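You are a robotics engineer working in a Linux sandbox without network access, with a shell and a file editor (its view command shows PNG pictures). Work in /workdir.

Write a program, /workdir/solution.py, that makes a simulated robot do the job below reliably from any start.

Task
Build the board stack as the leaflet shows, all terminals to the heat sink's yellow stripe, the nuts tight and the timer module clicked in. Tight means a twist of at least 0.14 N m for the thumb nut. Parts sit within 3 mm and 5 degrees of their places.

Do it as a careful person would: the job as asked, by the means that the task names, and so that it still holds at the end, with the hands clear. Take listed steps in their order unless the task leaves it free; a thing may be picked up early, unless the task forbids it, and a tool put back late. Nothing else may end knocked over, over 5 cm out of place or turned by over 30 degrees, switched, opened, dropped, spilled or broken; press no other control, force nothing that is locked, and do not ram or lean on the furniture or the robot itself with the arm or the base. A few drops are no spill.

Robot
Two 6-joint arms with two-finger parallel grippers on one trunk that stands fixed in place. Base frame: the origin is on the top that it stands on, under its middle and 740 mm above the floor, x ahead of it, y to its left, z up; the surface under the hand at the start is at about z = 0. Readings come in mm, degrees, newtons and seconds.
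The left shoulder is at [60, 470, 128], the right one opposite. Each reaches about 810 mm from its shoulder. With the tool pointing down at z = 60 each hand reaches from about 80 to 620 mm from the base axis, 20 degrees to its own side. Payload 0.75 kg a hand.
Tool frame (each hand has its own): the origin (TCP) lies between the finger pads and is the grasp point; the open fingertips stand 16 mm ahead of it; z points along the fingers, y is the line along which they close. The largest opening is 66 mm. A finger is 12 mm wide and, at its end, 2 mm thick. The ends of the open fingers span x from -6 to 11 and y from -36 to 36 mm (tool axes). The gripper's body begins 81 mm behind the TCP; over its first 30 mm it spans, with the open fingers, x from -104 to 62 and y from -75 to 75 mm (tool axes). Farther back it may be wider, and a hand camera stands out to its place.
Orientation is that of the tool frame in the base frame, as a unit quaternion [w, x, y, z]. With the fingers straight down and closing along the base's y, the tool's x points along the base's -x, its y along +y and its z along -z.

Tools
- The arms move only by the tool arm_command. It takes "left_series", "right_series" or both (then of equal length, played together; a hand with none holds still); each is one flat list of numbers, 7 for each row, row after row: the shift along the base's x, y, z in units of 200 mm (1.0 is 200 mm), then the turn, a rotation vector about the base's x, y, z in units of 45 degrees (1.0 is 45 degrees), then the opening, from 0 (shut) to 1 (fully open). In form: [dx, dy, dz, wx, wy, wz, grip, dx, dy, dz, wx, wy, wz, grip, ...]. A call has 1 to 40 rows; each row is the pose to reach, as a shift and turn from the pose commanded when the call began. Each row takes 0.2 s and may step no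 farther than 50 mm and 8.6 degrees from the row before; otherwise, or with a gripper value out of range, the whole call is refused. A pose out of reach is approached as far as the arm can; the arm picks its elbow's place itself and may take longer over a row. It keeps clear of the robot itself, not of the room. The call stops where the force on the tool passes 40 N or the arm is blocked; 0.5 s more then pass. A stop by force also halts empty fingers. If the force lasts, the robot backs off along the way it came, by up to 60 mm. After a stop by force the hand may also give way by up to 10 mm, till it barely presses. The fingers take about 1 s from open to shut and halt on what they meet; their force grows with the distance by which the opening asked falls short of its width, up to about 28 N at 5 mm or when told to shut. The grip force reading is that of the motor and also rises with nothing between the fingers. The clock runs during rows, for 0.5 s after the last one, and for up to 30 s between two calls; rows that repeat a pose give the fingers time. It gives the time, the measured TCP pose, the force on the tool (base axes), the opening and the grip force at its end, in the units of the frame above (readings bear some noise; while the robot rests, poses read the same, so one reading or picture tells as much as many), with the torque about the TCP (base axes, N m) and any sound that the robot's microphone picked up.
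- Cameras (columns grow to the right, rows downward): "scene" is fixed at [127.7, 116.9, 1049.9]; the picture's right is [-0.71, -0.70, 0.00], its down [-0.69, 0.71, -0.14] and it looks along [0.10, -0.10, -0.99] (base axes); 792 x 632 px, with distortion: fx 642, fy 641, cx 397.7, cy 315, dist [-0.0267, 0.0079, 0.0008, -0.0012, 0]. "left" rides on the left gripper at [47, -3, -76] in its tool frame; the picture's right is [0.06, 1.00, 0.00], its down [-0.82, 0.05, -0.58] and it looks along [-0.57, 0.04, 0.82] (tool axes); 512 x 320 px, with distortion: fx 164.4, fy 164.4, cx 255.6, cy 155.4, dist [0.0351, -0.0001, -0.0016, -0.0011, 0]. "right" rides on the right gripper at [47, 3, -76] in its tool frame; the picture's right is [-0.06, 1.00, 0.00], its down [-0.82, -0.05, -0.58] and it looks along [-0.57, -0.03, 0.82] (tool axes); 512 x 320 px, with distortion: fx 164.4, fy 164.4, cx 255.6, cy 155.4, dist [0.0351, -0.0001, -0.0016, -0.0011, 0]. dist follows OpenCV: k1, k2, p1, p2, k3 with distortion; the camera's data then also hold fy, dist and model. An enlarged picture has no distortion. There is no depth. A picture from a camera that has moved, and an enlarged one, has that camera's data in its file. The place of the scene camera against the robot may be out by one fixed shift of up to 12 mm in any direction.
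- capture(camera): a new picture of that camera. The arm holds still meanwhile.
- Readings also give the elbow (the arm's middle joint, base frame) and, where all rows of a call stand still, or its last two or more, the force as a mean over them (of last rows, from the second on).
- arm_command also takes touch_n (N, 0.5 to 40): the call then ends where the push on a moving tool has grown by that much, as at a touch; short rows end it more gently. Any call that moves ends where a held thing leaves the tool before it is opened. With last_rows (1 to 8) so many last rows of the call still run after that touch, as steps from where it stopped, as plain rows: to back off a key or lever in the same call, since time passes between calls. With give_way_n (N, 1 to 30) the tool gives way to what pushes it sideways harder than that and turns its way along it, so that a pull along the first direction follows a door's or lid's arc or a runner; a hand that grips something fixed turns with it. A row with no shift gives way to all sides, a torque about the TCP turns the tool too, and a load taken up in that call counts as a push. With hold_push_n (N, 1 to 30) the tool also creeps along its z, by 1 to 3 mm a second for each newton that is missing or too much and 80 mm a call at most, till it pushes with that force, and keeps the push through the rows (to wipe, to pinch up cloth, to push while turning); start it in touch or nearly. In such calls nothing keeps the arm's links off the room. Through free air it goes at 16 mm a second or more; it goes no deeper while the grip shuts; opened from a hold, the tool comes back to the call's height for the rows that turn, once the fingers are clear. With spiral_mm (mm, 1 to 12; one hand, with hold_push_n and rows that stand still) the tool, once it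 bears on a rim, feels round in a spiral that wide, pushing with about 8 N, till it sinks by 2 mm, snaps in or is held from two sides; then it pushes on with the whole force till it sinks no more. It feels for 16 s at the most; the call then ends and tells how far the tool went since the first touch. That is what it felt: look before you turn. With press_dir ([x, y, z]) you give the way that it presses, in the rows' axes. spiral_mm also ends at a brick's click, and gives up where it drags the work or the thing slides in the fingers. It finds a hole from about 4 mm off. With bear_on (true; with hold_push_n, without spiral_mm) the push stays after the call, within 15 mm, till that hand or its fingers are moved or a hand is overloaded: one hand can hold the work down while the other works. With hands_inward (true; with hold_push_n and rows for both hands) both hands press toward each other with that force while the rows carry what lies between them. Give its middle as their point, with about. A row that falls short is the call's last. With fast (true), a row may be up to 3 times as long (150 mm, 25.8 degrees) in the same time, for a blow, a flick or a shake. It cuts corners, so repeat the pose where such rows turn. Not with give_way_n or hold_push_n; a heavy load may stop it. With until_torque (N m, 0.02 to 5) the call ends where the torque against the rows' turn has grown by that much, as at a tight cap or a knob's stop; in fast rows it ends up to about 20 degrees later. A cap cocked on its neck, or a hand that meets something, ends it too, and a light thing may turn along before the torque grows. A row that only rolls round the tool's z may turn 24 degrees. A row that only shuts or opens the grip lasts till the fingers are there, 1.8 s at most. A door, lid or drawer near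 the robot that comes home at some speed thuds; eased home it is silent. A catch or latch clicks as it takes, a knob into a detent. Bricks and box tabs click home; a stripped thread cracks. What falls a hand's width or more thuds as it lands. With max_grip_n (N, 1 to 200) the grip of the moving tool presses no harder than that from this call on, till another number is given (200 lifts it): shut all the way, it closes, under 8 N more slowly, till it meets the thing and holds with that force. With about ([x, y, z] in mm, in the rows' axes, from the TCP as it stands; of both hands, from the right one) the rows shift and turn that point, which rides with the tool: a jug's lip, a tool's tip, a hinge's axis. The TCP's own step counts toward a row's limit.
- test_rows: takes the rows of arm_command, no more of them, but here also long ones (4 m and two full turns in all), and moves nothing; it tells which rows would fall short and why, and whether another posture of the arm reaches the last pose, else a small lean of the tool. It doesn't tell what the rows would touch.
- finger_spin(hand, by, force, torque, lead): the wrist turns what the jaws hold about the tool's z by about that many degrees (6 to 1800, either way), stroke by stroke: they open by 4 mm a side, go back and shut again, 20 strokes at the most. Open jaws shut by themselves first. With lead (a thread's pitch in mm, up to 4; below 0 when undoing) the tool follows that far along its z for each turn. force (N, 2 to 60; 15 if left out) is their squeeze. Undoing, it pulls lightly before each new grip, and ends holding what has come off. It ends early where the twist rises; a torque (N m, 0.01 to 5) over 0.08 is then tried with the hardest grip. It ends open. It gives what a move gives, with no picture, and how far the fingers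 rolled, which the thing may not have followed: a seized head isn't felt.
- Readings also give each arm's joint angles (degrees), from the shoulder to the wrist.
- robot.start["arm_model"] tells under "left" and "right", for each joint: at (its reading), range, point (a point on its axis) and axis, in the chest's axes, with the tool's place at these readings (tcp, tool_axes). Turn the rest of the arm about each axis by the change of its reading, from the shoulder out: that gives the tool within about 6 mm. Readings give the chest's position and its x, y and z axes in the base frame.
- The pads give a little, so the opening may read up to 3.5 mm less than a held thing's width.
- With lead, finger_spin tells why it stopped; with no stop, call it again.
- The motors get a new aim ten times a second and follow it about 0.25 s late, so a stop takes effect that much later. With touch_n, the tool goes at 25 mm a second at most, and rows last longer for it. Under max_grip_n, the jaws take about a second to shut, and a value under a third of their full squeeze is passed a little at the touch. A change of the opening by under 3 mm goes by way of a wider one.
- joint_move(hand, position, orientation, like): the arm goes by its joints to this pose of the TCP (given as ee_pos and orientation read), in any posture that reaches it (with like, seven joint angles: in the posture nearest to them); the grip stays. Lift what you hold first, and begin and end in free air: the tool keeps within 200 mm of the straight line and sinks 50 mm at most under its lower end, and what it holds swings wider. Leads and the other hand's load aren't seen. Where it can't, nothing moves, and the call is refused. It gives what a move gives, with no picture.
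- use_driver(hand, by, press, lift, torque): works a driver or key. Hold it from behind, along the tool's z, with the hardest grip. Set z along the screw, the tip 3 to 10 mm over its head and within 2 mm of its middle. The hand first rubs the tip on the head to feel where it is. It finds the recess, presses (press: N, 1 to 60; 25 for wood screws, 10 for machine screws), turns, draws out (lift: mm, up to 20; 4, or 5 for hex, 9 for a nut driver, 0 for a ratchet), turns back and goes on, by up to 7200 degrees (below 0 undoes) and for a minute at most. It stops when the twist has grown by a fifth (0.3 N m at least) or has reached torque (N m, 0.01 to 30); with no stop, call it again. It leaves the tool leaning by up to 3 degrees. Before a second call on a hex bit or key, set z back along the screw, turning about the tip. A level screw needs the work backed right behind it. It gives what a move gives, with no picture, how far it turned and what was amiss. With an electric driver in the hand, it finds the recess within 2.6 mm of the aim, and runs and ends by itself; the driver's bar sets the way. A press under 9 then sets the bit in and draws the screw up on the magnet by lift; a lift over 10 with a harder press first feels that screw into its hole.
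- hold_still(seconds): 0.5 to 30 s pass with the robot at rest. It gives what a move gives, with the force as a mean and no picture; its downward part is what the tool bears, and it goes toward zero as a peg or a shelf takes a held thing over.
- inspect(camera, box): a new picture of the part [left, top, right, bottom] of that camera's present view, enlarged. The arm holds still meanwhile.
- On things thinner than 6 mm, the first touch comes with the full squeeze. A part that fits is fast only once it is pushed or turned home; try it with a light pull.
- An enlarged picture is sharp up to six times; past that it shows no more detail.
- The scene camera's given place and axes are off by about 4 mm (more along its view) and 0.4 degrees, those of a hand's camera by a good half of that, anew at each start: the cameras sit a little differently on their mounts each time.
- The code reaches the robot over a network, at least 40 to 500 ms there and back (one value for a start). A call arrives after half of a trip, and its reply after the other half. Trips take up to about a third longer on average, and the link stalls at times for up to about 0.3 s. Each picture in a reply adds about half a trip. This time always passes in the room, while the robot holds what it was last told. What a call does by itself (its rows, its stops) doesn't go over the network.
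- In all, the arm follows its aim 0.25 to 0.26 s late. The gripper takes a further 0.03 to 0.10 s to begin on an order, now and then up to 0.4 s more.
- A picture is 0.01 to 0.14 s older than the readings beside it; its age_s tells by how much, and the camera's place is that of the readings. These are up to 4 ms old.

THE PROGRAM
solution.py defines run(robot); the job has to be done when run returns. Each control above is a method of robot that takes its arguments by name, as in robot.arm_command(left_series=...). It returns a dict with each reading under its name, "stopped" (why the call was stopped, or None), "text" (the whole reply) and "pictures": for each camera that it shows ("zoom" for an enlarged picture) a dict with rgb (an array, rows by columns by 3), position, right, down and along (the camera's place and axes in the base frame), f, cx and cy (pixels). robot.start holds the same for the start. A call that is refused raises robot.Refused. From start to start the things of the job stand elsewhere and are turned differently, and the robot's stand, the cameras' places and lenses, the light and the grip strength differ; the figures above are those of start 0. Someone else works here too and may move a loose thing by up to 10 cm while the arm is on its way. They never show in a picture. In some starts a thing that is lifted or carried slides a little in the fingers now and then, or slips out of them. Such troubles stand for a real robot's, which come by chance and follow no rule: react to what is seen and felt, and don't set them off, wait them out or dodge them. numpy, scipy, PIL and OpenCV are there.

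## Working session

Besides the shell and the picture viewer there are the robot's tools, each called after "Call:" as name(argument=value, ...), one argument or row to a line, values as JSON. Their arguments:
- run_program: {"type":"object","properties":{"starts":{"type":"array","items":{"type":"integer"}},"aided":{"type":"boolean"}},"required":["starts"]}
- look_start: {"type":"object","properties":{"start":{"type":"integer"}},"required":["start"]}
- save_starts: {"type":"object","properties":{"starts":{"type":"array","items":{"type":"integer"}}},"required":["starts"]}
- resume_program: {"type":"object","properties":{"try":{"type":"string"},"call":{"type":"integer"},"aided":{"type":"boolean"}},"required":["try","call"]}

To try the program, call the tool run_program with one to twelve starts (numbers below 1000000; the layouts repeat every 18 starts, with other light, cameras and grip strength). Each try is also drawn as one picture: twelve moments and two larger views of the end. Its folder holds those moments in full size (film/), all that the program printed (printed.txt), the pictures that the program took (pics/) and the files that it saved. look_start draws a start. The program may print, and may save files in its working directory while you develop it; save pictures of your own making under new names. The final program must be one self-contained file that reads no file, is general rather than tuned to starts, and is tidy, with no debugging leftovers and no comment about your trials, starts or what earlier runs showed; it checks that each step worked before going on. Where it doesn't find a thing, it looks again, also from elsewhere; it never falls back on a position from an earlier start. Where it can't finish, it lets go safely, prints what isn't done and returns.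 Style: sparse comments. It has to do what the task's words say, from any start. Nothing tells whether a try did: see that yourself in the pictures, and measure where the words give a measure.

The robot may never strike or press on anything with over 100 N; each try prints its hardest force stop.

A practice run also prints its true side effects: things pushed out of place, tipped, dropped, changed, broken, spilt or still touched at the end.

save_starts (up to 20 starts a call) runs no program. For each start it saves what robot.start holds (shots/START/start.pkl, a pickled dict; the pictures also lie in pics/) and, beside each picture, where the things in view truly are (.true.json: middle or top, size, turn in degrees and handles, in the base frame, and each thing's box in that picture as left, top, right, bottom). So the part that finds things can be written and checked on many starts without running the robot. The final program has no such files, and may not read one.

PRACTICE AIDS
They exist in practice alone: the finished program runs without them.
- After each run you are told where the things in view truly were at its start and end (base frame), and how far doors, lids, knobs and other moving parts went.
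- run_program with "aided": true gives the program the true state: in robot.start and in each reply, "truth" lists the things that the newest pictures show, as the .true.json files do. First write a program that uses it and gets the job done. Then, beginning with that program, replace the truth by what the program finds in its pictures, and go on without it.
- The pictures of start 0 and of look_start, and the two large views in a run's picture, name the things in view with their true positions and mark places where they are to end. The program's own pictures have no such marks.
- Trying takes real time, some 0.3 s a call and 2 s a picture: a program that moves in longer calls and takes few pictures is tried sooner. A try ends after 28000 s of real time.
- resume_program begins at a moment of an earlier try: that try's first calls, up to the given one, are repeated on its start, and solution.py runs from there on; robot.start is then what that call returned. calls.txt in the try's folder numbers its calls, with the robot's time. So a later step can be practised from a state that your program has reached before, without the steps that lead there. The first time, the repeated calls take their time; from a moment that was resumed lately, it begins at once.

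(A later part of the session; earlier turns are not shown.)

```bash
cd /workdir; cat src/40_kin.py src/45_arm.py
```

```text
# ---------------------------------------------------------------- arms

class Chain:
    """An arm's kinematics. Its angles: azimuth, shoulder, elbow, forearm roll, wrist, tool roll."""

    def __init__(self, start, hand):
        model, moving = start["arm_model"][hand], [0, 1, 3, 4, 5, 6]
        chest = pose(start["chest position"], np.array(start["chest axes"]).T)
        point = apply(chest, model["point"])[moving]
        axis = np.array(model["axis"])[moving] @ chest[:3, :3].T
        tool = chest @ pose(model["tcp"], Rotation.from_matrix(np.array(model["tool_axes"]).T).as_matrix())
        self.shoulder = point[1]
        self.length = norm([point[2] - point[1], point[4] - point[2], tool[:3, 3] - point[4]], axis=1)
        q = self.angles(tool)
        side = np.cross(EZ, point[4] - point[1])
        sign = np.sign((axis * [EZ, side, side, point[4] - point[2], side, tool[:3, 2]]).sum(1))
        room = np.radians(np.array(model["range"]) - np.array(model["at"])[:, None])[moving]
        self.limits = np.sort(q[:, None] + sign[:, None] * room)

    def angles(self, T):
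        a, b, c = self.length
        w = T[:3, 3] - c * T[:3, 2] - self.shoulder
        elbow = np.arccos(np.clip((w @ w - a * a - b * b) / (2 * a * b), -1, 1))
        azimuth = np.arctan2(w[1], w[0])
        lift = np.arctan2(norm(w[:2]), w[2]) - np.arctan2(b * np.sin(elbow), a + b * np.cos(elbow))
        W = (rot(EZ * azimuth) @ rot(EY * (lift + elbow))).T @ T[:3, :3]
        return np.array([azimuth, lift, elbow, np.arctan2(W[1, 2], W[0, 2]),
                         np.arccos(np.clip(W[2, 2], -1, 1)), np.arctan2(W[2, 1], -W[2, 0])])

    def room(self, q):
        """The degrees left to the nearest end of a joint's range."""
        return np.degrees(np.minimum(q - self.limits[:, 0], self.limits[:, 1] - q).min())

    def tool(self, q):
        base = rot(EZ * q[0])
        elbow = self.shoulder + (base @ rot(EY * q[1]))[:, 2] * self.length[0]
        R = base @ rot(EY * (q[1] + q[2]))
        wrist = elbow + R[:, 2] * self.length[1]
        R = R @ rot(EZ * q[3]) @ rot(EY * q[4]) @ rot(EZ * q[5])
        return pose(wrist + R[:, 2] * self.length[2], R)


class Calibration:
    """Where the tool truly is at given joint readings: an offset at each joint, one at the
    arm's stand and one at the tool, learnt from sightings of the heat sink."""

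    SPREAD = np.r_[np.radians([1, 0.5, 0.5, 3, 3, 2]), 14, 14, 3, np.radians([0.5] * 3), 1, 1, 2, np.radians([0.5] * 3)]
    NOISE = np.r_[[0.3] * 3, np.radians([0.1] * 3)]

    def __init__(self, chain):
        self.chain, self.x, self.sightings = chain, np.zeros(18), []
        self.stand, self.tip = self.ends(self.x)

    def ends(self, x):
        return nudged(pose(self.chain.shoulder), x[6:12]) @ pose(-self.chain.shoulder), nudged(pose(), x[12:])

    def tool(self, q, x=None):
        stand, tip = (self.stand, self.tip) if x is None else self.ends(x)
        return stand @ self.chain.tool(q + (self.x if x is None else x)[:6]) @ tip

    def angles(self, T):
        return self.chain.angles(inv(self.stand) @ T @ inv(self.tip)) - self.x[:6]

    def learn(self, q, fit, sink):
        believed = self.tool(q)
        lever = np.eye(6)
        lever[:3, 3:] = np.cross(np.eye(3), believed[:3, 3] - fit.T[:3, 3]).T
        weight = np.linalg.inv(lever @ np.linalg.solve(fit.info, lever.T) + np.diag(self.NOISE ** 2))
        slope = np.array([offset(self.tool(q, self.x + d), believed) for d in np.diag(self.SPREAD) / 100]).T * 100
        self.sightings.append((q, sink @ inv(fit.T) @ believed, slope, weight))
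        for step in range(3):
            A, b = np.eye(18), -self.x / self.SPREAD
            for at, T, J, W in self.sightings:
                miss = offset(T, self.tool(at))
                W = W / (1 + miss @ W @ miss / 40 * (step > 0))
                A, b = A + J.T @ W @ J, b + J.T @ W @ miss
            self.x = self.x + np.linalg.solve(A, b) * self.SPREAD
            self.stand, self.tip = self.ends(self.x)


class Arm:
    """One arm with its camera. Poses are true ones; the joints' sag and friction are allowed for."""

    FRICTION = np.radians([0.22, 1.2, 0.6, 0.25, 0.35, 0.3])
    SHAKE = np.outer(np.linspace(2.0, 0.6, 8) * (-1) ** np.arange(1, 9), FRICTION * [1, 1, -1, 1, 1, 1])

    def __init__(self, robot, hand):
        self.robot, self.hand = robot, hand
        self.chain = Chain(robot.start, hand)
        self.model = Calibration(self.chain)
        self.opening, self.held, self.table, self.sounds = FULL_OPENING, None, None, []
        self.note(robot.start)
        self.sent = self.command(self.q)
        self.stated_mount = self.mount = inv(self.chain.tool(self.q)) @ camera_pose(robot.start["pictures"][hand])
        self.lens = straightened(robot.start["pictures"][hand])
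        self.slack, self.unsure = 0.75 * self.FRICTION, 0.6

    @property
    def T(self):
        return self.model.tool(self.q)

    def note(self, reply):
        w, x, y, z = reply[self.hand + "_orientation"]
        self.q = self.chain.angles(pose(reply[self.hand + "_ee_pos"], Rotation.from_quat([x, y, z, w]).as_matrix()))
        self.gap, self.torque, self.reply = reply[self.hand + "_finger_gap"], reply[self.hand + "_ft_torque"][2], reply
        self.sounds.append(reply.get("heard"))

    def strain(self, T):
        """How awkward the pose is for the arm; infinite out of reach."""
        q = self.model.angles(T)
        _, _, elbow, twist, wrist, roll = np.degrees(q)
        if self.chain.room(q) < 6 or abs(roll) > 163 or elbow < 22 or wrist < 15 or abs(twist) > 100:
            return np.inf
        return (max(58 - elbow, 0) / 12) ** 2 + (max(40 - wrist, wrist - 102, 0) / 12) ** 2 + (twist / 70) ** 2

    def within_reach(self, T):
        """T, drawn towards the shoulder where the arm would be stretched, or away where it would be cramped."""
        inward = unit((self.chain.shoulder - T[:3, 3]) * (1, 1, 0))
        for _ in range(60):
            _, _, elbow, _, wrist, _ = np.degrees(self.model.angles(T))
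            if elbow < 32 or wrist > 120:
                T = shifted(T, 4 * (inward if elbow < 32 else -inward - EZ / 2))
        return T

    def command(self, q):
        """The pose to ask for, so that the arm sags to these angles."""
        upper, fore = np.sin([q[1], q[1] + q[2]]) * (1.27 if self.held and self.held.kind.is_board else 1)
        return self.chain.tool(q - np.radians([0, 0.37 * upper + 0.85 * fore, 0.55 * fore, 0, 0, 0]))

    def play(self, qs, opening=None, **options):
        """Sends the joint angles as rows; tells why the call stopped, if it did."""
        openings = np.broadcast_to(self.opening if opening is None else opening, len(qs))
        rows, last = [], np.zeros(6)
        for q, gap in zip(qs, openings):
            x = offset(self.command(q), self.sent)
            if norm(x[3:] - last[3:]) > np.pi:
                x[3:] -= 2 * np.pi * unit(x[3:])
            parts = max(norm(x[:3] - last[:3]) / 49, norm(x[3:] - last[3:]) / 0.148) / (3 if options.get("fast") else 1)
            rows += [np.r_[row, gap] for row in np.linspace(last, x, int(parts) + 2)[1:]]
            last = x
        if len(rows) > 40:
            raise Trouble("the arm is too far from where it should be")
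        return self.send(rows, **options)

    def send(self, rows, **options):
        series = np.array(rows) / [*[200] * 3, *[np.pi / 4] * 3, FULL_OPENING]
        self.note(self.robot.arm_command(**{self.hand + "_series": series.ravel().tolist()}, **options))
        self.opening = rows[-1][6]
        self.sent = nudged(self.sent, rows[-1][:6])
        stopped = self.reply["stopped"] or next((key for key in self.reply if "out of reach" in key), None)
        if stopped or "hold_push_n" in options:
            self.sent, self.unsure = self.command(self.q), 1.5
        if self.held and (self.gap < min(self.held.kind.widths) - 6 or "left the tool" in str(stopped)):
            part, self.held = self.held, None
            raise Slip(f"the {part.kind.name} slipped out of the fingers")
        return stopped

    def anchor(self, expected):
        """Corrects the pose believed to be commanded, as the joints rest off the expected angles."""
        trust = 1 if np.abs(self.q - expected).max() > np.radians(2.5) else self.unsure / (1 + self.unsure)
        self.sent = self.chain.tool(self.chain.angles(self.sent) + trust * (self.q - expected))
        self.unsure = trust + 0.015

    def leading(self, qs):
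        """The angles moved ahead, each joint's way, by the play that friction gives it."""
        steps = np.diff([self.q, *qs], axis=0)
        lead, out = np.zeros(6), []
        for q, step in zip(qs, steps):
            lead = np.clip(lead + step / np.radians(0.06), -1, 1)
            out.append(q + lead * self.slack)
        return out

    def line(self, goal, step):
        x = offset(goal, self.T)
        n = int(max(norm(x[:3]), 200 * norm(x[3:])) / step) + 1
        return [self.model.angles(nudged(self.T, x * k)) for k in np.linspace(0, 1, min(n, 30) + 1)[1:]]

    def glide(self, goal, step=15, opening=None, **options):
        """Goes straight to goal, by step mm a row."""
        qs = self.leading(self.line(goal, step))
        return self.play([*qs, qs[-1]], opening, **options)

    def descend(self, goal):
        """Glides down through free air from a settled pose, and learns the joints' play from where it ends."""
        q = self.model.angles(goal)
        way = np.sign(q - self.q) * (np.abs(q - self.q) > np.radians(0.4))
        self.glide(goal, 8)
        self.slack = np.clip(self.slack - 0.2 * way * (self.q - q), 0.3 * self.FRICTION, 1.3 * self.FRICTION)

    def settle(self, goal, miss=lambda: 0, tries=4):
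        """Shakes the friction out of the joints till the tool rests at goal, with miss() under 1."""
        q = self.model.angles(goal)
        for _ in range(tries):
            if self.play([*self.line(goal, 30)[:-1], *(q + self.SHAKE), q]):
                raise Trouble("the arm was stopped on its way")
            self.anchor(q)
            if miss() < 1:
                break

    def miss(self, goal, within, axes=None):
        """How far the tool is from goal, as a share of what is allowed along each of its axes."""
        return norm(offset(self.T, goal)[:3] @ (goal[:3, :3] if axes is None else axes) / within)

    def reach(self, goal, within):
        """Settles at goal unless the tool is near enough; tells the miss."""
        if self.miss(goal, within) > 1:
            self.settle(goal, lambda: self.miss(goal, within))
        return self.miss(goal, within)

    def line_up(self, goal, within):
        """Settles at goal before a descent, which will not mend a miss across the arm's plane."""
        self.settle(goal, lambda: self.miss(goal, (4, within, 10), rot(EZ * self.q[0])))

    def grip(self, opening):
        self.send([np.r_[np.zeros(6), opening]])

    def roll(self, plan, **options):
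        """Rolls the tool about its own axis, by rows of angle and opening."""
        return self.send([np.r_[0, 0, 0, self.sent[:3, 2] * np.radians(a), opening] for a, opening in plan], **options)

    def seek(self, push, width):
        """Bears down and feels round for the way in, then pushes on till the part sinks no more."""
        self.roll([(0, self.opening)] * 5, hold_push_n=push, spiral_mm=width, press_dir=[0, 0, -1])

    def spin(self, by):
        return self.roll([(a, self.opening) for a in np.linspace(0, by, int(abs(by) / 23) + 2)[1:]])

    def blockers(self):
        hidden = [(fingers_shape(self.gap), self.T, 0.3)]
        return hidden + ([(self.held.kind.shape, self.T @ self.held.T, 2)] if self.held else [])

    def look(self, points, blockers=()):
        """An enlarged view that takes in the points."""
        uv = View.pixels(self.lens, self.T @ self.mount, points)
        size = np.array(self.lens["rgb"].shape[1::-1])
        low, high = np.clip(uv.min(0), 0, size), np.clip(uv.max(0), 0, size)
        span = size * np.clip(((high - low) / size).max(), 1 / 6, 1)
        corner = np.clip((low + high - span) / 2, 0, size - span)
        reply = self.robot.inspect(camera=self.hand, box=[int(v) for v in (*corner, *(corner + span))])
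        picture = reply["pictures"]["zoom"]
        self.sounds.append(reply.get("heard"))
        self.q = self.chain.angles(camera_pose(picture) @ inv(self.stated_mount))
        return View(picture, self.T @ self.mount, [*self.blockers(), *blockers])

    def find_fingers(self):
        """Corrects the camera's place on the hand by where it sees the fingertips."""
        shape = fingertips_shape(self.gap)
        view = self.look(apply(self.T, around(FINGERTIP, (12, self.gap / 2 + 16, 8))))
        view.blockers = []
        starts = [view.slide(shape, shifted(self.T, d * view.T[:3, 2]), 7) for d in (0, -4, 4, -8, 8, -12, 12)]
        fit = max((Fit([view], shape, self.T, (8, 8, 8, 0.02, 0.02, 0.02), 2, T) for T in starts), key=lambda f: f.share)
        if fit.share > 0.65:
            self.mount = inv(fit.T) @ view.T
        return fit.share > 0.65



class Wrench:
    """The fingers round a thumb nut, turning about its stud in strokes that keep off the board's fittings."""

    REACH, LOOSE, LIGHT, FIRM = 45, 26.0, 17.5, 13.0

    def __init__(self, arm, seat, flip):
        self.arm, self.axis = arm, seat @ pose(4 * EZ, turn(EZ, flip) @ DOWN)
        # The tool leans so that the wrist lies on the stud's axis: shoulder and elbow then stand still.
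        pads, wrist = np.array([3.2, 0, 13]), apply(inv(arm.model.tip), -arm.chain.length[2] * EZ)
        self.hold = pose(R=swing(unit(pads - wrist), EZ)) @ pose(-pads)

    def at(self, degrees):
        return self.axis @ pose(R=turn(EZ, degrees)) @ self.hold

    def sweep(self, plan, **options):
        """Goes by rows of angle and opening; tells why the call stopped, if it did."""
        angles, openings = zip(*plan)
        stopped = self.arm.play([self.arm.model.angles(self.at(a)) for a in angles], openings, fast=True, **options)
        if self.arm.gap < min(openings[-1], self.LIGHT) + 0.7:
            raise Trouble("the fingers lost the thumb nut")
        return stopped

    def engage(self):
        self.arm.settle(shifted(self.at(self.REACH), 20 * EZ))
        self.arm.descend(self.at(self.REACH))
        self.arm.settle(self.at(self.REACH))

    def recentre(self):
        """Sets the fingers anew if they have wandered; tells the angle at which they stand."""
        now = np.clip(heading((inv(self.axis) @ self.arm.T)[:3, 0]), -self.REACH, self.REACH)
        if self.arm.miss(self.at(now), (2.4, 2.4, 3)) > 1:
            self.arm.grip(self.LOOSE + 4)
            self.arm.reach(self.at(now), (1.3, 1.3, 2.2))
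        return now

    def run_down(self, turns):
        """Spins the nut with a light grip, by a little less than so many turns."""
        back = np.linspace(self.REACH, -self.REACH, 5)
        for _ in range(int((turns - 0.3) / 0.85)):
            self.recentre()
            if self.sweep(4 * ([(a, self.LOOSE) for a in back] + [(a, self.LIGHT) for a in -back])):
                break

    def take_hold(self, degrees, opening):
        self.sweep([(a, self.LOOSE) for a in np.linspace(self.recentre(), degrees, 5)[[0, 0, 1, 2, 3, 4]]] + [(degrees, opening)])

    def twist(self):
        """Turns the nut with the firmest grip; gives the twist that it took, less the wrist's friction."""
        self.take_hold(-36, 0)
        readings = []
        for a in range(-32, 1, 4):
            self.sweep([(a, 0)])
            readings.append(self.arm.torque)
        self.sweep([(a, 0) for a in (8, 16, 24, 32)])
        return np.mean(sorted(readings)[-2:]) - 0.03

    def make_tight(self):
        twists = 0
        for _ in range(24):
            self.take_hold(-self.REACH, self.FIRM)
            stroke = [(a, self.FIRM) for a in np.linspace(-self.REACH, self.REACH, 7)[1:]]
            if self.sweep(stroke, until_torque=0.09) or self.arm.torque > 0.12:
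                if self.twist() > TIGHT:
                    return True
                twists += 1
                if twists == 6:
                    break
        return False
```

```bash
cd /workdir; cat src/50_world.py
```

```text
# ---------------------------------------------------------------- the workplace

class World:
    """What is known of the table: the fixed things, the stack so far and the loose parts."""

    def __init__(self, sink, shoulders):
        self.sink, self.stack, self.leaflet = sink, Shape(), None
        self.stands, self.base = stands_shape(shoulders), pose()
        self.parts, self.mistakes = [], []
        self.bare = np.zeros(len(TABLE), bool)

    def fixed(self):
        """Shapes with their poses and the distance to keep from them."""
        return [(SINK, self.sink, 2), (self.stack, self.sink, 2), (LEAFLET, self.leaflet, 14),
                (self.stands, self.base, 12), (WALL, self.sink, 25)]

    def possible(self, view, X):
        """Whether something seen at these points can be a loose part."""
        hidden = [shape.hides(apply(inv(T), X), apply(inv(T), view.T[:3, 3]), 0) for shape, T, _ in self.fixed()]
        return self.open_table(X) & ~np.any(hidden, 0)

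    def open_table(self, X):
        on_bench = (np.abs(apply(inv(self.sink), X)[:, :2]) + 25 < BENCH_HALF).all(1)
        back, aside, _ = apply(inv(self.leaflet), X).T
        return on_bench & ((back < -12) | (np.abs(aside) > 212 + back / 5))

    def take_in(self, colours):
        """Brings the loose parts up to date with a view; gives those that it shows."""
        view, shown = colours.view, []
        bare = colours.share(colours.bare, TABLE)
        self.bare = np.where(np.isnan(bare), self.bare, bare == 1)
        for new in colours.parts(lambda X: self.possible(view, X)):
            same = [p for p in self.parts if p.kind is new.kind and p not in shown]
            apart = [norm(view.at_height(view.project(new.p), p.p[2]) - p.p) for p in same]
            if same and min(apart) < (45 if new.kind.is_board else 18):
                old = same[np.argmin(apart)]
                if not old.fitted or min(apart) > (16 if new.kind.is_board else 6):
                    old.T, old.fitted = new.T, False
                new = old
            elif not any(p.kind.widths > new.kind.widths and p.hides(new.p, view) for p in self.parts):
                self.parts.append(new)
            else:
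                continue
            shown.append(new)
        self.parts = [p for p in self.parts if p.fitted or p in shown or not any(other.covers(p) for other in shown)]
        return shown

    def doubt(self, part):
        wrong = sum(kind is part.kind and norm((p - part.p)[:2]) < 15 for kind, p in self.mistakes)
        return 6 * part.failures + (0 if part.fitted else 1 + 20 * wrong)

    def gaps(self, balls, but=None):
        """How far the balls are from each thing nearby, with the distance wanted."""
        near = [p for p in self.parts if p is not but
                and (norm(balls[:, :3] - p.p, axis=1) - balls[:, 3]).min() < p.kind.radius + 20]
        things = self.fixed() + [(p.kind.shape, p.T, 5) for p in near]
        gaps = [((shape.depth(apply(inv(T), balls[:, :3])) - balls[:, 3]).min(), wanted) for shape, T, wanted in things]
        bulky = balls[:, 3] > 12
        return np.array(gaps + [((balls[bulky, 2] - balls[bulky, 3]).min(), 22)])

    def crowding(self, T, gap, but=None):
        """A cost for the gripper being near other things."""
        balls = gripper_balls(round(gap))
        have, wanted = self.gaps(np.c_[apply(T, balls[:, :3]), balls[:, 3]], but).T
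        return (6 * np.clip(1 - have / wanted, 0, 1) ** 2 + 6 * np.maximum(-have, 0)).sum()

    def route(self, arm, goal, opening):
        """Joint angles along an arc to goal that keeps clear of everything known."""
        balls = gripper_balls(round(max(arm.gap, opening)))
        if arm.held:
            balls = np.vstack([balls, np.c_[apply(arm.held.T, arm.held.kind.hull), np.zeros(len(arm.held.kind.hull))]])

        def room(T):
            X = apply(T, balls[:, :3])
            return np.array([self.gaps(np.c_[X, balls[:, 3]])[:, 0].min(), X[:, 2].min()])

        start, q = arm.T, arm.model.angles(goal)
        distance = norm(goal[:3, 3] - start[:3, 3])
        length = max(distance, 230 * np.abs(q - arm.q).max())
        s = np.linspace(0, 1, int(length / 22) + 4)
        swung = np.array([arm.model.tool(arm.q + k * (q - arm.q)) for k in s])
        growth = distance * np.array([0.3, 1.0])
        needed = np.minimum((22, 64), np.minimum(room(start) + np.outer(s, growth), room(goal) + np.outer(1 - s, growth)) - 2)
        line = start[:3, 3] + np.outer(s, goal[:3, 3] - start[:3, 3])
        inward = unit((arm.chain.shoulder - line) * (1, 1, 0))
        best = -np.inf, None
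        least_rise = min(norm((goal - start)[:2, 3]) / 4, 35) * (line[:, 2].min() < 180)
        bulges = itertools.product(least_rise + np.array([0, 30, 70, 120]), (0, 40, 100, 180, -50), (0, 50, 110))
        for rise, pull, ahead in sorted(bulges, key=norm):
            X = line if pull >= 0 else swung[:, :3, 3]
            X = X + (rise * EZ + max(pull, 0) * inward + ahead * EX) * np.sqrt(4 * s * (1 - s))[:, None]
            path = [pose(p, T[:3, :3]) for p, T in zip(X, swung)]
            qs = np.array([arm.model.angles(T) for T in path])
            if np.abs(np.diff(qs, axis=0)).max() > 0.8 or qs[1:, 2].min() < 0.3:
                continue
            if min(map(arm.chain.room, qs)) < min(3, arm.chain.room(arm.q), arm.chain.room(q)) - 0.5:
                continue
            spare = np.min([room(T) for T in path] - needed)
            if spare > best[0]:
                best = spare, qs
            if spare >= 0:
                break
        if best[0] < -14:
            raise Trouble("there is no free way for the arm")
        return best[1]

    def free_spots(self, reach):
        """Places on the table with nothing within reach mm."""
        columns = len(np.unique(TABLE[:, 0]))
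        bare = cv2.medianBlur(self.bare.reshape(-1, columns).astype(np.uint8), 3)
        clear = cv2.distanceTransform(np.pad(bare, 1), cv2.DIST_L2, 3)[1:-1, 1:-1] * CELL > reach
        X = TABLE.reshape(-1, columns, 3)[::4, ::4][clear[::4, ::4]]
        for shape, T in [f[:2] for f in self.fixed()] + [(p.kind.shape, p.T) for p in self.parts]:
            X = X[shape.depth(apply(inv(T), X)) > reach]
        return X[X[:, 0] > 20]


def grasp(kind, T, spin, lean):
    """The tool's pose on a part at T: spun about the part's axis, leaning about the line of closing."""
    R = T[:3, :3] @ turn(EZ, spin) @ turn(EY, lean) @ DOWN
    pads = np.array([1.2 if kind is NUT and lean == 0 else 2.5, 0, FINGERTIP[2] - 5])
    point = kind.grip * (1, 1, np.cos(np.radians(lean))) if kind is SPACER else kind.grip
    point = point + kind.is_board * 0.06 * abs(lean) * EZ
    tool = pose(apply(T, point) - R @ pads, R)
    floor = apply(T, kind.hull)[:, 2].min() + 2
    return shifted(tool, EZ * max(floor - apply(tool, around(FINGERTIP, (5, 0, 0)))[:, 2].min(), 0))


def equivalent_poses(kind, T):
    """The poses that a part at T cannot be told from; a round part lying down gets a level y axis."""
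    if kind.is_round and abs(T[2, 2]) < 0.8:
        y = unit(np.cross(EZ, T[:3, 2]))
        T = pose(T[:3, 3], np.c_[np.cross(y, T[:3, 2]), y, T[:3, 2]])
    return [T, T @ pose(R=turn(EY, 180))] if kind is SPACER else [T]


class Move:
    """A way to carry a part: the arm and its tool's pose at either end."""

    def __init__(self, cost=np.inf, arm=None, pick=None, put=None, width=0):
        self.cost, self.arm, self.pick, self.put, self.width = cost, arm, pick, put, width
        self.stopover = False


class Planner:
    def __init__(self, world, arms):
        self.world, self.arms = world, arms

    def holds(self, arm, kind, T, lean, rise, but=None):
        """For each spin with which the arm can hold a part at T and lift it by rise: cost, spin, tool pose."""
        found = []
        for spin in kind.spins:
            tool = grasp(kind, T, spin, lean)
            if tool[2, 2] < -0.4 and abs(tool[2, 1]) < (0.2 if kind.is_round else 0.5):
                high = shifted(tool, rise * EZ)
                found.append((max(arm.strain(tool), arm.strain(high)), spin, tool, high))
        gap = min(kind.widths[1] + kind.room, FULL_OPENING)
        return [(cost + self.world.crowding(tool, gap, but) + self.world.crowding(high, gap, but) / 2, spin, tool)
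                for cost, spin, tool, high in found if cost < np.inf]

    def direct(self, part, T, goal, clutter=lambda tool, gap: 0):
        """The best way to bring the part from T to goal in one grasp."""
        kind, best = part.kind, Move()
        on_stack = goal[2, 3] > SINK_TOP
        rise = max(STUD_TOP + kind.foot - goal[2, 3], 6) + 8 if on_stack else 20
        tilts = [angle(P[:3, 2], EZ) for P in (T, goal)]
        middle = 45 * round(sum(min(t, 180 - t) if kind is SPACER else t for t in tilts) / 90)
        leans = [middle + d for d in ((0, 10, -10, 20, -20) if middle else (0, 10, 20, 30))]
        if kind is NUT and on_stack:
            leans = [0]
        for lean, sign, arm in itertools.product(leans, (1, -1), self.arms):
            base = ((lean - middle) / 16) ** 2
            if base + 1 >= best.cost or (lean, sign) == (0, -1):
                continue
            picks = [hold for P in equivalent_poses(kind, T) for hold in self.holds(arm, kind, P, sign * lean, 30, part)]
            puts = self.holds(arm, kind, goal, sign * lean, rise, part) if picks else []
            rolls = [arm.model.angles(tool)[5] for _, _, tool in puts]
            for first, spin, pick in picks:
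                width, roll = kind.width(turn(EZ, spin)[:, 1]), arm.model.angles(pick)[5]
                first += base + clutter(pick, width + kind.room) + 0.4 * abs(roll - arm.q[5])
                for (second, end_spin, put), end_roll in zip(puts, rolls):
                    cost = first + second + 0.3 * abs(end_roll - roll)
                    if cost < best.cost and (kind.is_round or spin == end_spin):
                        best = Move(cost, arm, pick, put, width)
        return best

    def stopovers(self, part, goal):
        """Poses on free spots of the table that bring the part nearer to its goal, or more upright."""
        kind, spots = part.kind, self.world.free_spots(part.kind.radius + 24)
        shoulders = [min((arm.chain.shoulder for arm in self.arms), key=lambda s: norm(s - p)) for p in (part.p, goal[:3, 3])]
        giver, taker = (norm((spots - s)[:, :2], axis=1) for s in shoulders)
        cost = (np.maximum(giver - 480, 0) / 70) ** 2 + (np.maximum(np.abs(taker - 410) - 50, 0) / 40) ** 2
        for shape, T, _ in self.world.fixed():
            cost += (np.maximum(110 - shape.depth(apply(inv(T), spots + 20 * EZ)), 0) / 50) ** 2
        if part.T[2, 2] < -0.7 and kind is not SPACER:
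            R, yaws = turn(EY, 90), range(0, 360, 30)
        else:
            R, yaws = np.eye(3), [0] if kind.is_round else range(0, 360, 45)
        for _ in range(3):
            if np.isfinite(cost).any():
                spot = spots[cost.argmin()]
                cost[norm(spots - spot, axis=1) < 70] = np.inf
                yield from (pose(spot - EZ * (kind.hull @ R[2]).min(), turn(EZ, yaw) @ R) for yaw in yaws)

    def best(self, part, goal, clutter):
        best = self.direct(part, part.T, goal, clutter)
        for stop in self.stopovers(part, goal) if best.cost > 16 else ():
            move = self.direct(part, part.T, stop, clutter)
            if move.cost + 10 < best.cost:
                onward = goal if stop[2, 2] > 0.7 else pose((*stop[:2, 3], part.kind.foot))
                move.cost += 10 + self.direct(part, stop, onward).cost
                move.stopover = True
                best = min(best, move, key=lambda m: m.cost)
        if not best.arm:
            raise Trouble(f"the {part.kind.name} is out of reach")
        return best
```

```bash
cd /workdir; sed -n 1,270p src/60_job.py
```

```text
# ---------------------------------------------------------------- the job

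class Job:
    def __init__(self, robot):
        self.robot = robot
        self.arms = [Arm(robot, hand) for hand in HANDS]
        self.world = self.planner = self.busy = self.focus = self.searching = None
        self.clicked = False

    # ------------------------------------------------------------ getting about

    def move(self, arm, goal, opening=None):
        opening = arm.opening if opening is None else opening
        qs = self.world.route(arm, goal, opening)
        steps = [offset(arm.chain.tool(a), arm.chain.tool(b)) for a, b in zip(qs[1:], qs)]
        s = np.cumsum([0] + [max(norm(x[:3]), 260 * norm(x[3:]), 0.01) for x in steps])
        at = s[-1] * (1 - np.cos(np.linspace(0, np.pi, int(s[-1] / (32 if arm.held else 60)) + 4)[1:])) / 2
        rows = arm.leading(np.array([np.interp(at, s, q) for q in qs.T]).T)
        if arm.play(rows, opening, fast=True):
            raise Trouble("the arm was stopped on its way")

    def park(self, arm):
        R = turn(EZ, -12 * SIDE[arm.hand])
        self.move(arm, pose(arm.chain.shoulder * (1, 1, 0) + R @ (250, 0, 210), R @ DOWN))

    def clear_away(self):
        if self.busy:
            self.park(self.busy)
        self.busy = None

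    def travel(self, arm, goal, opening=None):
        """Moves the arm to goal, with the other one out of its way."""
        if self.busy is not arm:
            self.clear_away()
        self.busy = arm
        self.move(arm, goal, opening)

    @staticmethod
    def raised(arm, by):
        return arm.within_reach(shifted(arm.T, by * EZ))

    @staticmethod
    def aimed(arm, eye, target, yaw, share=1.0):
        """The tool's pose with the camera at eye, leant by a share of the way towards the target."""
        R = turn(EZ, yaw) @ DOWN
        R = rot(share * rotvec(swing(R @ unit((-0.17, 0, 1)), unit(target - eye)))) @ R
        return pose(eye - R @ arm.mount[:3, 3], R)

    # ------------------------------------------------------------ looking

    def scene_colours(self, picture):
        view = View(picture, camera_pose(picture))
        return Colours(view, table_colour([view]))

    def prepare(self):
        pictures = {name: straightened(picture) for name, picture in self.robot.start["pictures"].items()}
        seen, first = [self.scene_colours(pictures["scene"])], [arm.q for arm in self.arms]
        for arm in self.arms:
            view = View(pictures[arm.hand], arm.T @ arm.mount, arm.blockers())
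            arm.table = table_colour([view])
            seen.append(Colours(view, arm.table))
        sink = next((T for T in map(find_sink, seen) if T is not None), None)
        if sink is None:
            raise Lost("the heat sink was not found")
        self.world = World(sink, [arm.chain.shoulder for arm in self.arms])
        self.world.leaflet = pose(sink[:3, 3] + 120 * EX, turn(EY, LEAFLET_LEAN))
        self.planner = Planner(self.world, self.arms)
        self.busy, self.focus = self.arms[1], sink[:3, 3]
        for arm in self.arms:
            if not arm.find_fingers():
                self.park(arm)
                arm.find_fingers()
            self.calibrate(arm)
        self.world.base = pose(np.mean([arm.model.x[6:9] for arm in self.arms], 0))
        self.clear_away()
        seen = [self.scene_view()] + [Colours(View(pictures[arm.hand], T @ arm.mount, [(fingers_shape(FULL_OPENING), T, 1)]), arm.table)
                                      for arm, T in ((a, a.model.tool(q)) for a, q in zip(self.arms, first))]
        self.world.leaflet = find_leaflet(seen, sink)
        self.world.take_in(seen[0])

    def scene_view(self):
        """The scene camera's view, lined up with the heat sink."""
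        colours, world = self.scene_colours(straightened(self.robot.capture(camera="scene")["pictures"]["scene"])), self.world
        view = colours.view
        fit = Fit([view], SINK, world.sink, (8, 8, 8, 0.3, 0.3, 0.3), 4, view.slide(SINK, world.sink, 16))
        if fit.share > 0.5:
            view.T = shifted(view.T, world.sink[:3, 3] - fit.T[:3, 3])
        return colours

    def look_round(self, arm, p, reach):
        """Looks at the table within reach of p; gives the view's colours and the parts that it shows."""
        fixed = [(shape, T, 0.5) for shape, T, _ in self.world.fixed()[:2]]
        ring = [p + turn(EZ, a) @ (reach, 0, 0) for a in range(0, 360, 30)]
        colours = Colours(arm.look(ring, fixed), arm.table)
        return colours, self.world.take_in(colours)

    def vantage(self, p):
        """The arm and its tool's pose for a look down on the table at p."""
        best = 25, None, None
        slants = (0, -0.45, 0.45)
        for x, y, yaw, arm in itertools.product(slants, slants, range(0, 360, 60), self.arms):
            T = self.aimed(arm, p + 380 * unit((x, y, 1)), p, yaw)
            cost = arm.strain(T) + 6 * (x * x + y * y) + (arm is not self.busy) + 0.3 * abs(arm.model.angles(T)[5] - arm.q[5])
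            if cost < best[0]:
                best = min(best, (cost + self.world.crowding(T, FULL_OPENING), arm, T), key=lambda option: option[0])
        if best[1] is None:
            raise Trouble("the place is out of sight")
        return best[1:]

    def search(self):
        """Looks over the bench from above, then patch by patch from near the focus on. After each look,
        gives the doubt that a part may have by now to be worth a try."""
        world, last = self.world, self.focus
        for shift, doubt in ((0, 15), (PATCH / 2, 35)):
            with contextlib.suppress(Trouble):
                self.clear_away()
            world.take_in(self.scene_view())
            yield doubt
            patches = self.focus + grid_points(*[np.arange(-7, 8) * PATCH + shift] * 2)
            patches = patches[np.any([world.open_table(patches + d) for d in around((0, 0, 0), (60, 60, 0))], 0)]
            while len(patches):
                nearest = np.argmin(norm(patches - self.focus, axis=1) + 0.5 * norm(patches - last, axis=1))
                last, patches = patches[nearest], np.delete(patches, nearest, 0)
                with contextlib.suppress(Trouble):
                    arm, T = self.vantage(last)
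                    self.travel(arm, T, FULL_OPENING)
                    self.look_round(arm, last, 0.73 * PATCH)
                yield doubt

    def examine(self, arm, part, reach):
        """Fits the part's pose; where it has gone, gives the part of its kind that turned up nearby."""
        world, kind, before = self.world, part.kind, part.T if part.fitted else None
        colours, shown = self.look_round(arm, part.p, kind.radius + reach)
        fit = None if before is None else refit(colours.view, kind, before, 3, 2 if kind.is_board else 0.4)
        if not fit or fit.share < 0.75:
            other = fit_part(colours, kind, part.T)
            fit = other if not fit or other and other.share > fit.share + 0.08 else fit
        world.parts = [p for p in world.parts if p is not part]
        if fit and fit.share > (0.55 if part in shown else 0.68) + 0.1 * kind.is_round:
            part.T, part.fitted = fit.T, True
            world.parts = [part] + [p for p in world.parts if p.fitted or not part.covers(p)]
            return colours
        world.mistakes.append((kind, part.p))
        if part not in shown:
            self.move(arm, self.raised(arm, part.p[2] + 150 - arm.T[2, 3]), FULL_OPENING)
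            self.look_round(arm, part.p, 130)
        raise Mistake(f"the {kind.name} was not where it was expected")

    def sight_sink(self, arm, doubt):
        """Looks at the heat sink, which may seem doubt mm off, and learns from it where the hand is."""
        world = self.world
        arm.note(self.robot.hold_still(seconds=0.5))
        view = arm.look(apply(world.sink, np.vstack([around((0, 0, 0), (100 + doubt, 55 + doubt, 0)),
                                                     around((0, 0, STUD_TOP), (66 + doubt, 25 + doubt, 0))])),
                        [(world.stack, world.sink, 1.5)])
        fit = fit_sink(view, world.sink, doubt)
        if fit.share > 0.7 and fit.count > 60:
            arm.model.learn(arm.q, fit, world.sink)
            return True
        return False

    def calibrate(self, arm):
        side, centre, sightings = SIDE[arm.hand], self.world.sink[:3, 3], 0
        for eye, roll in 3 * (((-40, 90, 300), 0), ((-50, 30, 250), -100), ((-20, 60, 270), 70), ((-60, 270, 330), 0)):
            yaw = side * roll + heading(centre - arm.chain.shoulder) * (roll != 0)
            self.travel(arm, arm.within_reach(self.aimed(arm, centre + np.multiply(eye, (1, side, 1)), centre, yaw, 0.7)))
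            sightings += self.sight_sink(arm, (50, 24, 14, 12)[sightings])
            if sightings == 4:
                return
        raise Trouble("the heat sink was not made out from the hand")

    # ------------------------------------------------------------ picking up

    def choose(self, kind, goal):
        """The loose part of this kind that is handiest for the goal."""
        def cost(part):
            far = [[max(norm((p - arm.chain.shoulder)[:2]) - 470, 0) / 45 for p in (part.p, goal[:3, 3])]
                   for arm in self.arms]
            return self.world.doubt(part) + min(np.square(far).sum(1).min(), 14) + 6 * (part.T[2, 2] < 0.8)

        for doubt in itertools.chain([15], self.searching):
            if any(p.kind is kind and self.world.doubt(p) < doubt for p in self.world.parts):
                break
        parts = [p for p in self.world.parts if p.kind is kind]
        if not parts:
            raise Lost(f"no {kind.name} was found")
        return min(parts, key=cost)

    def plan(self, part, goal, colours=None):
        def clutter(tool, gap):
            cost = sum(14 * np.exp(-np.square(offset(tool, bad) / (30, 30, 30, 0.5, 0.5, 0.5)).sum()) for bad in part.bad_holds)
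            if not colours:
                return cost
            tips = [(FINGERTIP[0] + x, side * (gap / 2 + y), FINGERTIP[2]) for x in (-6, 0, 6) for y in (-2, 3) for side in (-1, 1)]
            X = apply(tool, tips)
            return cost + np.nansum(colours.share(colours.dark, X) * np.clip((17 - X[:, 2]) / 8, 0, 1)) / 3

        return self.planner.best(part, goal, clutter)

    def pick_up(self, part, goal):
        """Takes the part with a hold that suits its goal, or else a stop on the way there."""
        kind, move = part.kind, self.plan(part, goal)
        for _ in range(3):
            arm = move.arm
            self.travel(arm, arm.within_reach(shifted(move.pick, (75 if kind.is_board else 55) * unit(EZ - move.pick[:3, 2]))), FULL_OPENING)
            colours = self.examine(arm, part, 38)
            move = self.plan(part, goal, colours)
            if move.arm is arm:
                break
        if move.cost > 90:
            raise Trouble(f"the {kind.name} cannot be reached")
        opening, T = min(move.width + kind.room, FULL_OPENING), part.T
        way = T[:3, 2] if kind.is_board else EZ
        arm = move.arm
        part.bad_holds.append(move.pick)
        self.travel(arm, shifted(move.pick, 27 * way), opening)
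        arm.settle(shifted(move.pick, 25 * way))
        self.examine(arm, part, 12)
        if norm(part.p - T[:3, 3]) > 8 or abs(part.T[:3, 2] @ T[:3, 2]) < 0.97:
            raise Mistake(f"the {kind.name} has moved")
        pick = shifted(move.pick, part.p - T[:3, 3]) if kind.is_round else part.T @ inv(T) @ move.pick
        arm.descend(shifted(pick, way))
        for higher in (0, 1, 2.5):
            if arm.reach(shifted(pick, higher * way), (1.5, 2.5, 2.5) if kind is NUT else (2.2, 2.2, 2.5)) > 2:
                raise Trouble(f"the fingers did not get round the {kind.name}")
            arm.grip(0)
            if arm.gap < move.width + 2.5:
                break
            arm.grip(opening)
        if not -4.5 < arm.gap - move.width < 2.5:
            raise Trouble(f"the fingers missed the {kind.name}")
        part.bad_holds.pop()
        self.world.parts.remove(part)
        part.home, part.T = part.T, inv(arm.T) @ part.T
        part.T[1, 3] -= apply(part.T, kind.grip)[1]
        arm.held = part
        arm.glide(self.raised(arm, 45))
        return move

    def check_hold(self, arm):
        """Measures how the part sits in the fingers."""
        part, kind = arm.held, arm.held.kind
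        view = arm.look(apply(arm.T @ part.T, kind.hull * (1 + 7 / kind.radius)))
        view.blockers = [view.blockers[0], (SINK, self.world.sink, 0.5)]
        pivot, fits = pose(apply(part.T, kind.grip)), []
        for doubt, swings in ((3, (0, -4, 4)), (8, (0, -10, 10, -20, 20, -32, 32))):
            fits += [refit(view, kind, arm.T @ pivot @ pose(R=turn(EY, a)) @ inv(pivot) @ part.T, doubt) for a in swings]
            fit = max(fits, key=lambda f: f.count * f.share * (1.05 if f is fits[0] else 1))
            if fit.share > 0.75:
                break
        if fit.share < 0.55:
            raise Trouble(f"the {kind.name} does not sit right in the fingers")
        part.T = inv(arm.T) @ fit.T

    def let_go(self, arm, room, height):
        arm.held = None
        arm.grip(min(arm.gap + room, FULL_OPENING))
        arm.glide(shifted(arm.T, (height - arm.T[2, 3]) * EZ), 20)

    def set_down(self, arm, rest):
        """Lays the held part down in the given pose, to take it anew."""
        part = arm.held
        self.travel(arm, arm.within_reach(shifted(rest, 30 * EZ) @ inv(part.T)))
        with contextlib.suppress(Trouble):
            self.check_hold(arm)
        arm.line_up(shifted(rest, 12 * EZ) @ inv(part.T), 2)
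        arm.glide(shifted(rest, -EZ) @ inv(part.T), 4)
        part.T = arm.T @ part.T
        self.let_go(arm, 14, arm.T[2, 3] + 35)
        self.world.parts.append(part)
```

```bash
cd /workdir; sed -n 271,520p src/60_job.py
```

```text
    @staticmethod
    def on_table(kind, T):
        """The pose in which a part rests on the table that is nearest to T."""
        R = T[:3, :3]
        if kind.is_round and abs(R[2, 2]) < 0.7:
            R = swing(R[:, 2], unit(R[:, 2] * (1, 1, 0))) @ R
        else:
            up = R[:, np.abs(R[2]).argmax()]
            R = swing(up * np.sign(up[2]), EZ) @ R
        return pose((*T[:2, 3], -(kind.hull @ R[2]).min()), R)

    # ------------------------------------------------------------ building

    def pinpoint(self, arm, kind, goal):
        """The goal, corrected by a close look at the socket or at a stud."""
        if kind is TIMER:
            board = goal @ inv(TIMER_SEAT)
            fit = refit(arm.look(apply(board, BLUE.hull * 1.05), [(SINK, self.world.sink, 0)]), BLUE, board, 2)
            return fit.T @ TIMER_SEAT if fit.share > 0.6 else goal
        tips = apply(self.world.sink, [(x, y, STUD_TOP) for x, y in STUDS]) if kind.is_board else [(*goal[:2, 3], STUD_TOP)]
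        view = arm.look(np.vstack([around(tip, 9) for tip in tips]))
        fits = [Fit([view], STUD_TIP, pose(tip), (2, 2, 0.1, 0.1, 0.1, 0.1), 0.5, view.slide(STUD_TIP, pose(tip), 3))
                for tip in tips]
        shifts = [fit.T[:3, 3] - tip for fit, tip in zip(fits, tips) if fit.share > 0.68 and fit.count > 30]
        return shifted(goal, np.median(shifts, 0)) if shifts else goal

    def approaches(self, arm, tool, goal, entry):
        """Try after try, brings the held part to rest just over its way in, entry mm over its goal,
        and gives the tool's pose with the part at the goal."""
        part, kind = arm.held, arm.held.kind
        over = arm.within_reach(shifted(tool, (entry + (42 if kind is NUT else 32)) * EZ))
        self.travel(arm, over)
        for attempt, aside in enumerate((0, 0, EX, -EX, EY, -EY)):
            self.check_hold(arm)
            place = self.pinpoint(arm, kind, goal) if attempt or kind in (NUT, TIMER) else goal
            if kind.is_round:
                R = tool[:3, :3] @ part.T[:3, :3]
                place = pose(place[:3, 3], swing(R[:, 2] * np.sign(R[2, 2]), EZ) @ R)
            end = shifted(place, aside) @ inv(part.T)
            arm.line_up(shifted(end, (entry + 9) * EZ), 0.9 if kind is SPACER else 0.65)
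            yield end
            arm.glide(over)
        raise Trouble(f"the {kind.name} would not go on")

    def stack_up(self, arm, tool, goal):
        part = arm.held
        entry = STUD_TOP + part.kind.foot - goal[2, 3]
        for end in self.approaches(arm, tool, goal, entry):
            arm.glide(shifted(end, (entry - 7) * EZ), 4)
            if arm.T[2, 3] < end[2, 3] + entry - 3.5:
                arm.glide(shifted(end, EZ), 10, touch_n=12)
            for _ in range(2):
                if arm.T[2, 3] > end[2, 3] + 6:
                    arm.seek(6, 2.5)
            if arm.T[2, 3] < end[2, 3] + 6:
                if part.kind.is_board:
                    return
                self.check_hold(arm)
                if norm(offset(arm.T @ part.T, goal)[:3] * (1, 1, 0.2)) < 3.5:
                    return

    def start_nut(self, arm, tool, goal):
        """Sets the nut on its stud and turns it, bearing on it, till the thread draws it down."""
        part, q = arm.held, arm.model.angles(tool)
        q[5] = arm.chain.limits[5, 0] + np.radians(30)
        entry = STUD_TOP + NUT.foot - goal[2, 3]
        for end in self.approaches(arm, arm.model.tool(q), goal, entry):
            if not -2.5 < part.p[0] < 3.5 or angle(part.T[:3, 2], -EZ) > 6:
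                raise Trouble("the thumb nut sits askew in the fingers")
            arm.glide(shifted(end, (entry - 3.5) * EZ), 4)
            before = arm.T[2, 3]
            arm.spin(300)
            if before + end[2, 3] + entry - 2 * arm.T[2, 3] > 2.2:
                self.check_hold(arm)
                if norm(offset(arm.T @ part.T, goal)[:2]) < 4:
                    return
            arm.spin(-320)

    def tighten(self, goal):
        """Runs a started nut down and twists it tight."""
        def cost(wrench):
            poses = [shifted(wrench.at(a), rise * EZ) for a in range(-50, 51, 20) for rise in (0, 27)]
            return (wrench.arm is not self.busy) + max(wrench.arm.strain(T) + self.world.crowding(T, 30) for T in poses)

        wrench = min((Wrench(arm, goal, flip) for arm in self.arms for flip in (0, 180)), key=cost)
        arm, over = wrench.arm, shifted(wrench.at(Wrench.REACH), 27 * EZ)
        self.travel(arm, over, 34)
        nut = self.confirm(arm, NUT, goal, (6, 0))
        wrench.axis[:2, 3] = nut[:2, 3]
        wrench.engage()
        wrench.run_down((nut[2, 3] - goal[2, 3]) / PITCH)
        tight = wrench.make_tight()
        self.let_go(arm, 8, over[2, 3])
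        if self.confirm(arm, NUT, goal, (0, 3))[2, 3] > goal[2, 3] + 2.5 or not tight:
            raise Trouble("the thumb nut is not tight")

    def plug_in(self, arm, tool, goal):
        for end in self.approaches(arm, tool, goal, 6):
            arm.sounds.clear()
            arm.glide(shifted(end, EZ), 3)
            arm.seek(20, 3)
            self.clicked = "snap" in str(arm.sounds) or "click" in str(arm.sounds)
            if self.clicked:
                return
            self.check_hold(arm)
            if norm(offset(arm.T @ arm.held.T, goal)[:3]) < 4.8:
                return

    def press_home(self, goal):
        """Presses on the timer with shut fingers, unless it has clicked already."""
        if self.clicked:
            return
        arm = self.busy
        tool = pose(apply(goal, TIMER.top * EZ), swing(arm.T[:3, 2], -EZ) @ arm.T[:3, :3]) @ pose(-FINGERTIP)
        self.travel(arm, shifted(tool, 25 * EZ), 8)
        arm.line_up(shifted(tool, 15 * EZ), 1.5)
        arm.sounds.clear()
        arm.glide(tool, 4)
        arm.roll([(0, 8)] * 15, hold_push_n=28)
        self.clicked = "snap" in str(arm.sounds) or "click" in str(arm.sounds)
        arm.glide(shifted(tool, 25 * EZ))
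        arm.grip(40)
        if self.confirm(arm, TIMER, goal)[2, 3] > goal[2, 3] + 1 and not self.clicked:
            raise Trouble("the timer module has not clicked in")

    def confirm(self, arm, kind, goal, rises=(0,)):
        """The pose of the part at its goal, or risen from it by so much."""
        world = self.world
        view = arm.look(apply(goal, kind.hull * (1 + 12 / kind.radius)), [(SINK, world.sink, 0), (world.stack, world.sink, -0.5)])
        fit = max((refit(view, kind, shifted(goal, rise * EZ), 2) for rise in rises), key=lambda f: f.share)
        if len(rises) > 1:
            fit = Fit([view], kind.shape, fit.T, (12, 12, 12, 2, 2, 4), 0.7)
        x, y, z = fit.T[:3, 3] - goal[:3, 3]
        if fit.share < (0.6 if kind.is_round else 0.5) or np.hypot(x, y) > 4.5 or not -5 < z < max(rises) + 4:
            raise Trouble(f"the {kind.name} is not in its place")
        return fit.T

    def in_place(self, move, kind, goal):
        """Looks whether the part sits at its goal, from where the hand is and then from elsewhere."""
        arm = move.arm
        for height, roll in ((0, 0), (50, 0), (80, 70), (80, -70)):
            T = arm.within_reach(pose((*move.put[:2, 3], STUD_TOP + height), turn(EZ, roll) @ move.put[:3, :3]))
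            with contextlib.suppress(Trouble):
                if height and arm.strain(T) < np.inf:
                    self.travel(arm, T, FULL_OPENING)
                self.confirm(arm, kind, goal, {NUT: (6,), TIMER: (0, 3)}.get(kind, (0,)))
                return True
        return False

    def fetch(self, kind, goal):
        """Gets a loose part of this kind to the goal."""
        part, move = self.choose(kind, goal), None
        try:
            for _ in range(4):
                move = self.pick_up(part, goal)
                if not move.stopover:
                    break
                self.set_down(move.arm, self.on_table(kind, move.put @ part.T))
            else:
                raise Trouble(f"the {kind.name} cannot be brought to its place")
            {NUT: self.start_nut, TIMER: self.plug_in}.get(kind, self.stack_up)(move.arm, move.put, goal)
            self.let_go(move.arm, 12, max(STUD_TOP, move.arm.T[2, 3]) + 34)
        except Slip:
            self.let_go(self.busy, FULL_OPENING, max(self.busy.T[2, 3], STUD_TOP + 34))
            if not move or norm((move.arm.T - move.put)[:2, 3]) > 10:
                raise
        except Trouble:
            part.failures += 1
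            raise
        if not self.in_place(move, kind, goal):
            raise Slip(f"the {kind.name} is not in its place")

    def recover(self, trouble):
        """Frees the hand and lifts it; after a slip, looks where the part has gone."""
        arm = self.busy
        if arm is None or isinstance(trouble, Mistake):
            return
        over_stack = SINK.depth(apply(inv(self.world.sink), [arm.T[:3, 3] * (1, 1, 0)]))[0] <= 0
        height = max(arm.T[2, 3] + 10, STUD_TOP + 45 if over_stack else 70)
        if arm.held:
            arm.glide(shifted(arm.T, (height - arm.T[2, 3]) * EZ))
            self.set_down(arm, arm.held.home)
        elif isinstance(trouble, Slip):
            self.focus, self.searching = arm.T[:3, 3] * (1, 1, 0), self.search()
            self.move(arm, self.raised(arm, 200 - arm.T[2, 3]), FULL_OPENING)
            arm.note(self.robot.hold_still(seconds=2))
            self.look_round(arm, self.focus, 170)
        else:
            self.let_go(arm, 12, height)

    def persist(self, step, *arguments):
        """Does the step, and again after a trouble, a few times."""
        troubles, last = 0, None
        while True:
            try:
                if last:
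                    self.recover(last)
                return step(*arguments)
            except Trouble as trouble:
                troubles, last = troubles + (0.25 if isinstance(trouble, Mistake) else 1), trouble
                if troubles > 5:
                    raise

    def install(self, kind, at):
        goal, self.searching = self.world.sink @ pose(at), self.search()
        self.persist(self.fetch, kind, goal)
        self.world.stack.include(kind.shape, at)
        if kind in (NUT, TIMER):
            self.persist(self.tighten if kind is NUT else self.press_home, goal)
        else:
            self.sight_sink(self.busy, 4)

    def withdraw(self, finished):
        """Lays down what is held and takes the hands away."""
        for _ in range(3):
            with contextlib.suppress(Trouble, self.robot.Refused):
                if not finished:
                    self.recover(None)
                return self.clear_away()


def steps():
    """The leaflet's steps: each part's kind and its place on the heat sink."""
    z = STANDOFF_TOP
    for board, small in ((TAN, SPACER), (GREEN, SPACER), (BLUE, NUT)):
        z += PCB
        yield board, (0, 0, z)
        for x, y in STUDS:
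            yield small, (x, y, z + small.foot)
        z += SPACER_LENGTH * (small is SPACER)
    yield TIMER, (0, SOCKET_Y, z + TIMER_SEAT[2, 3])


def run(robot):
    job, todo = Job(robot), list(steps())
    try:
        job.prepare()
        while todo:
            job.install(*todo[0])
            del todo[0]
    except (Trouble, Lost, robot.Refused) as reason:
        print(f"Stopped, as {reason}. Not done: {', '.join(kind.name for kind, _ in todo)}.")
    job.withdraw(not todo)
```

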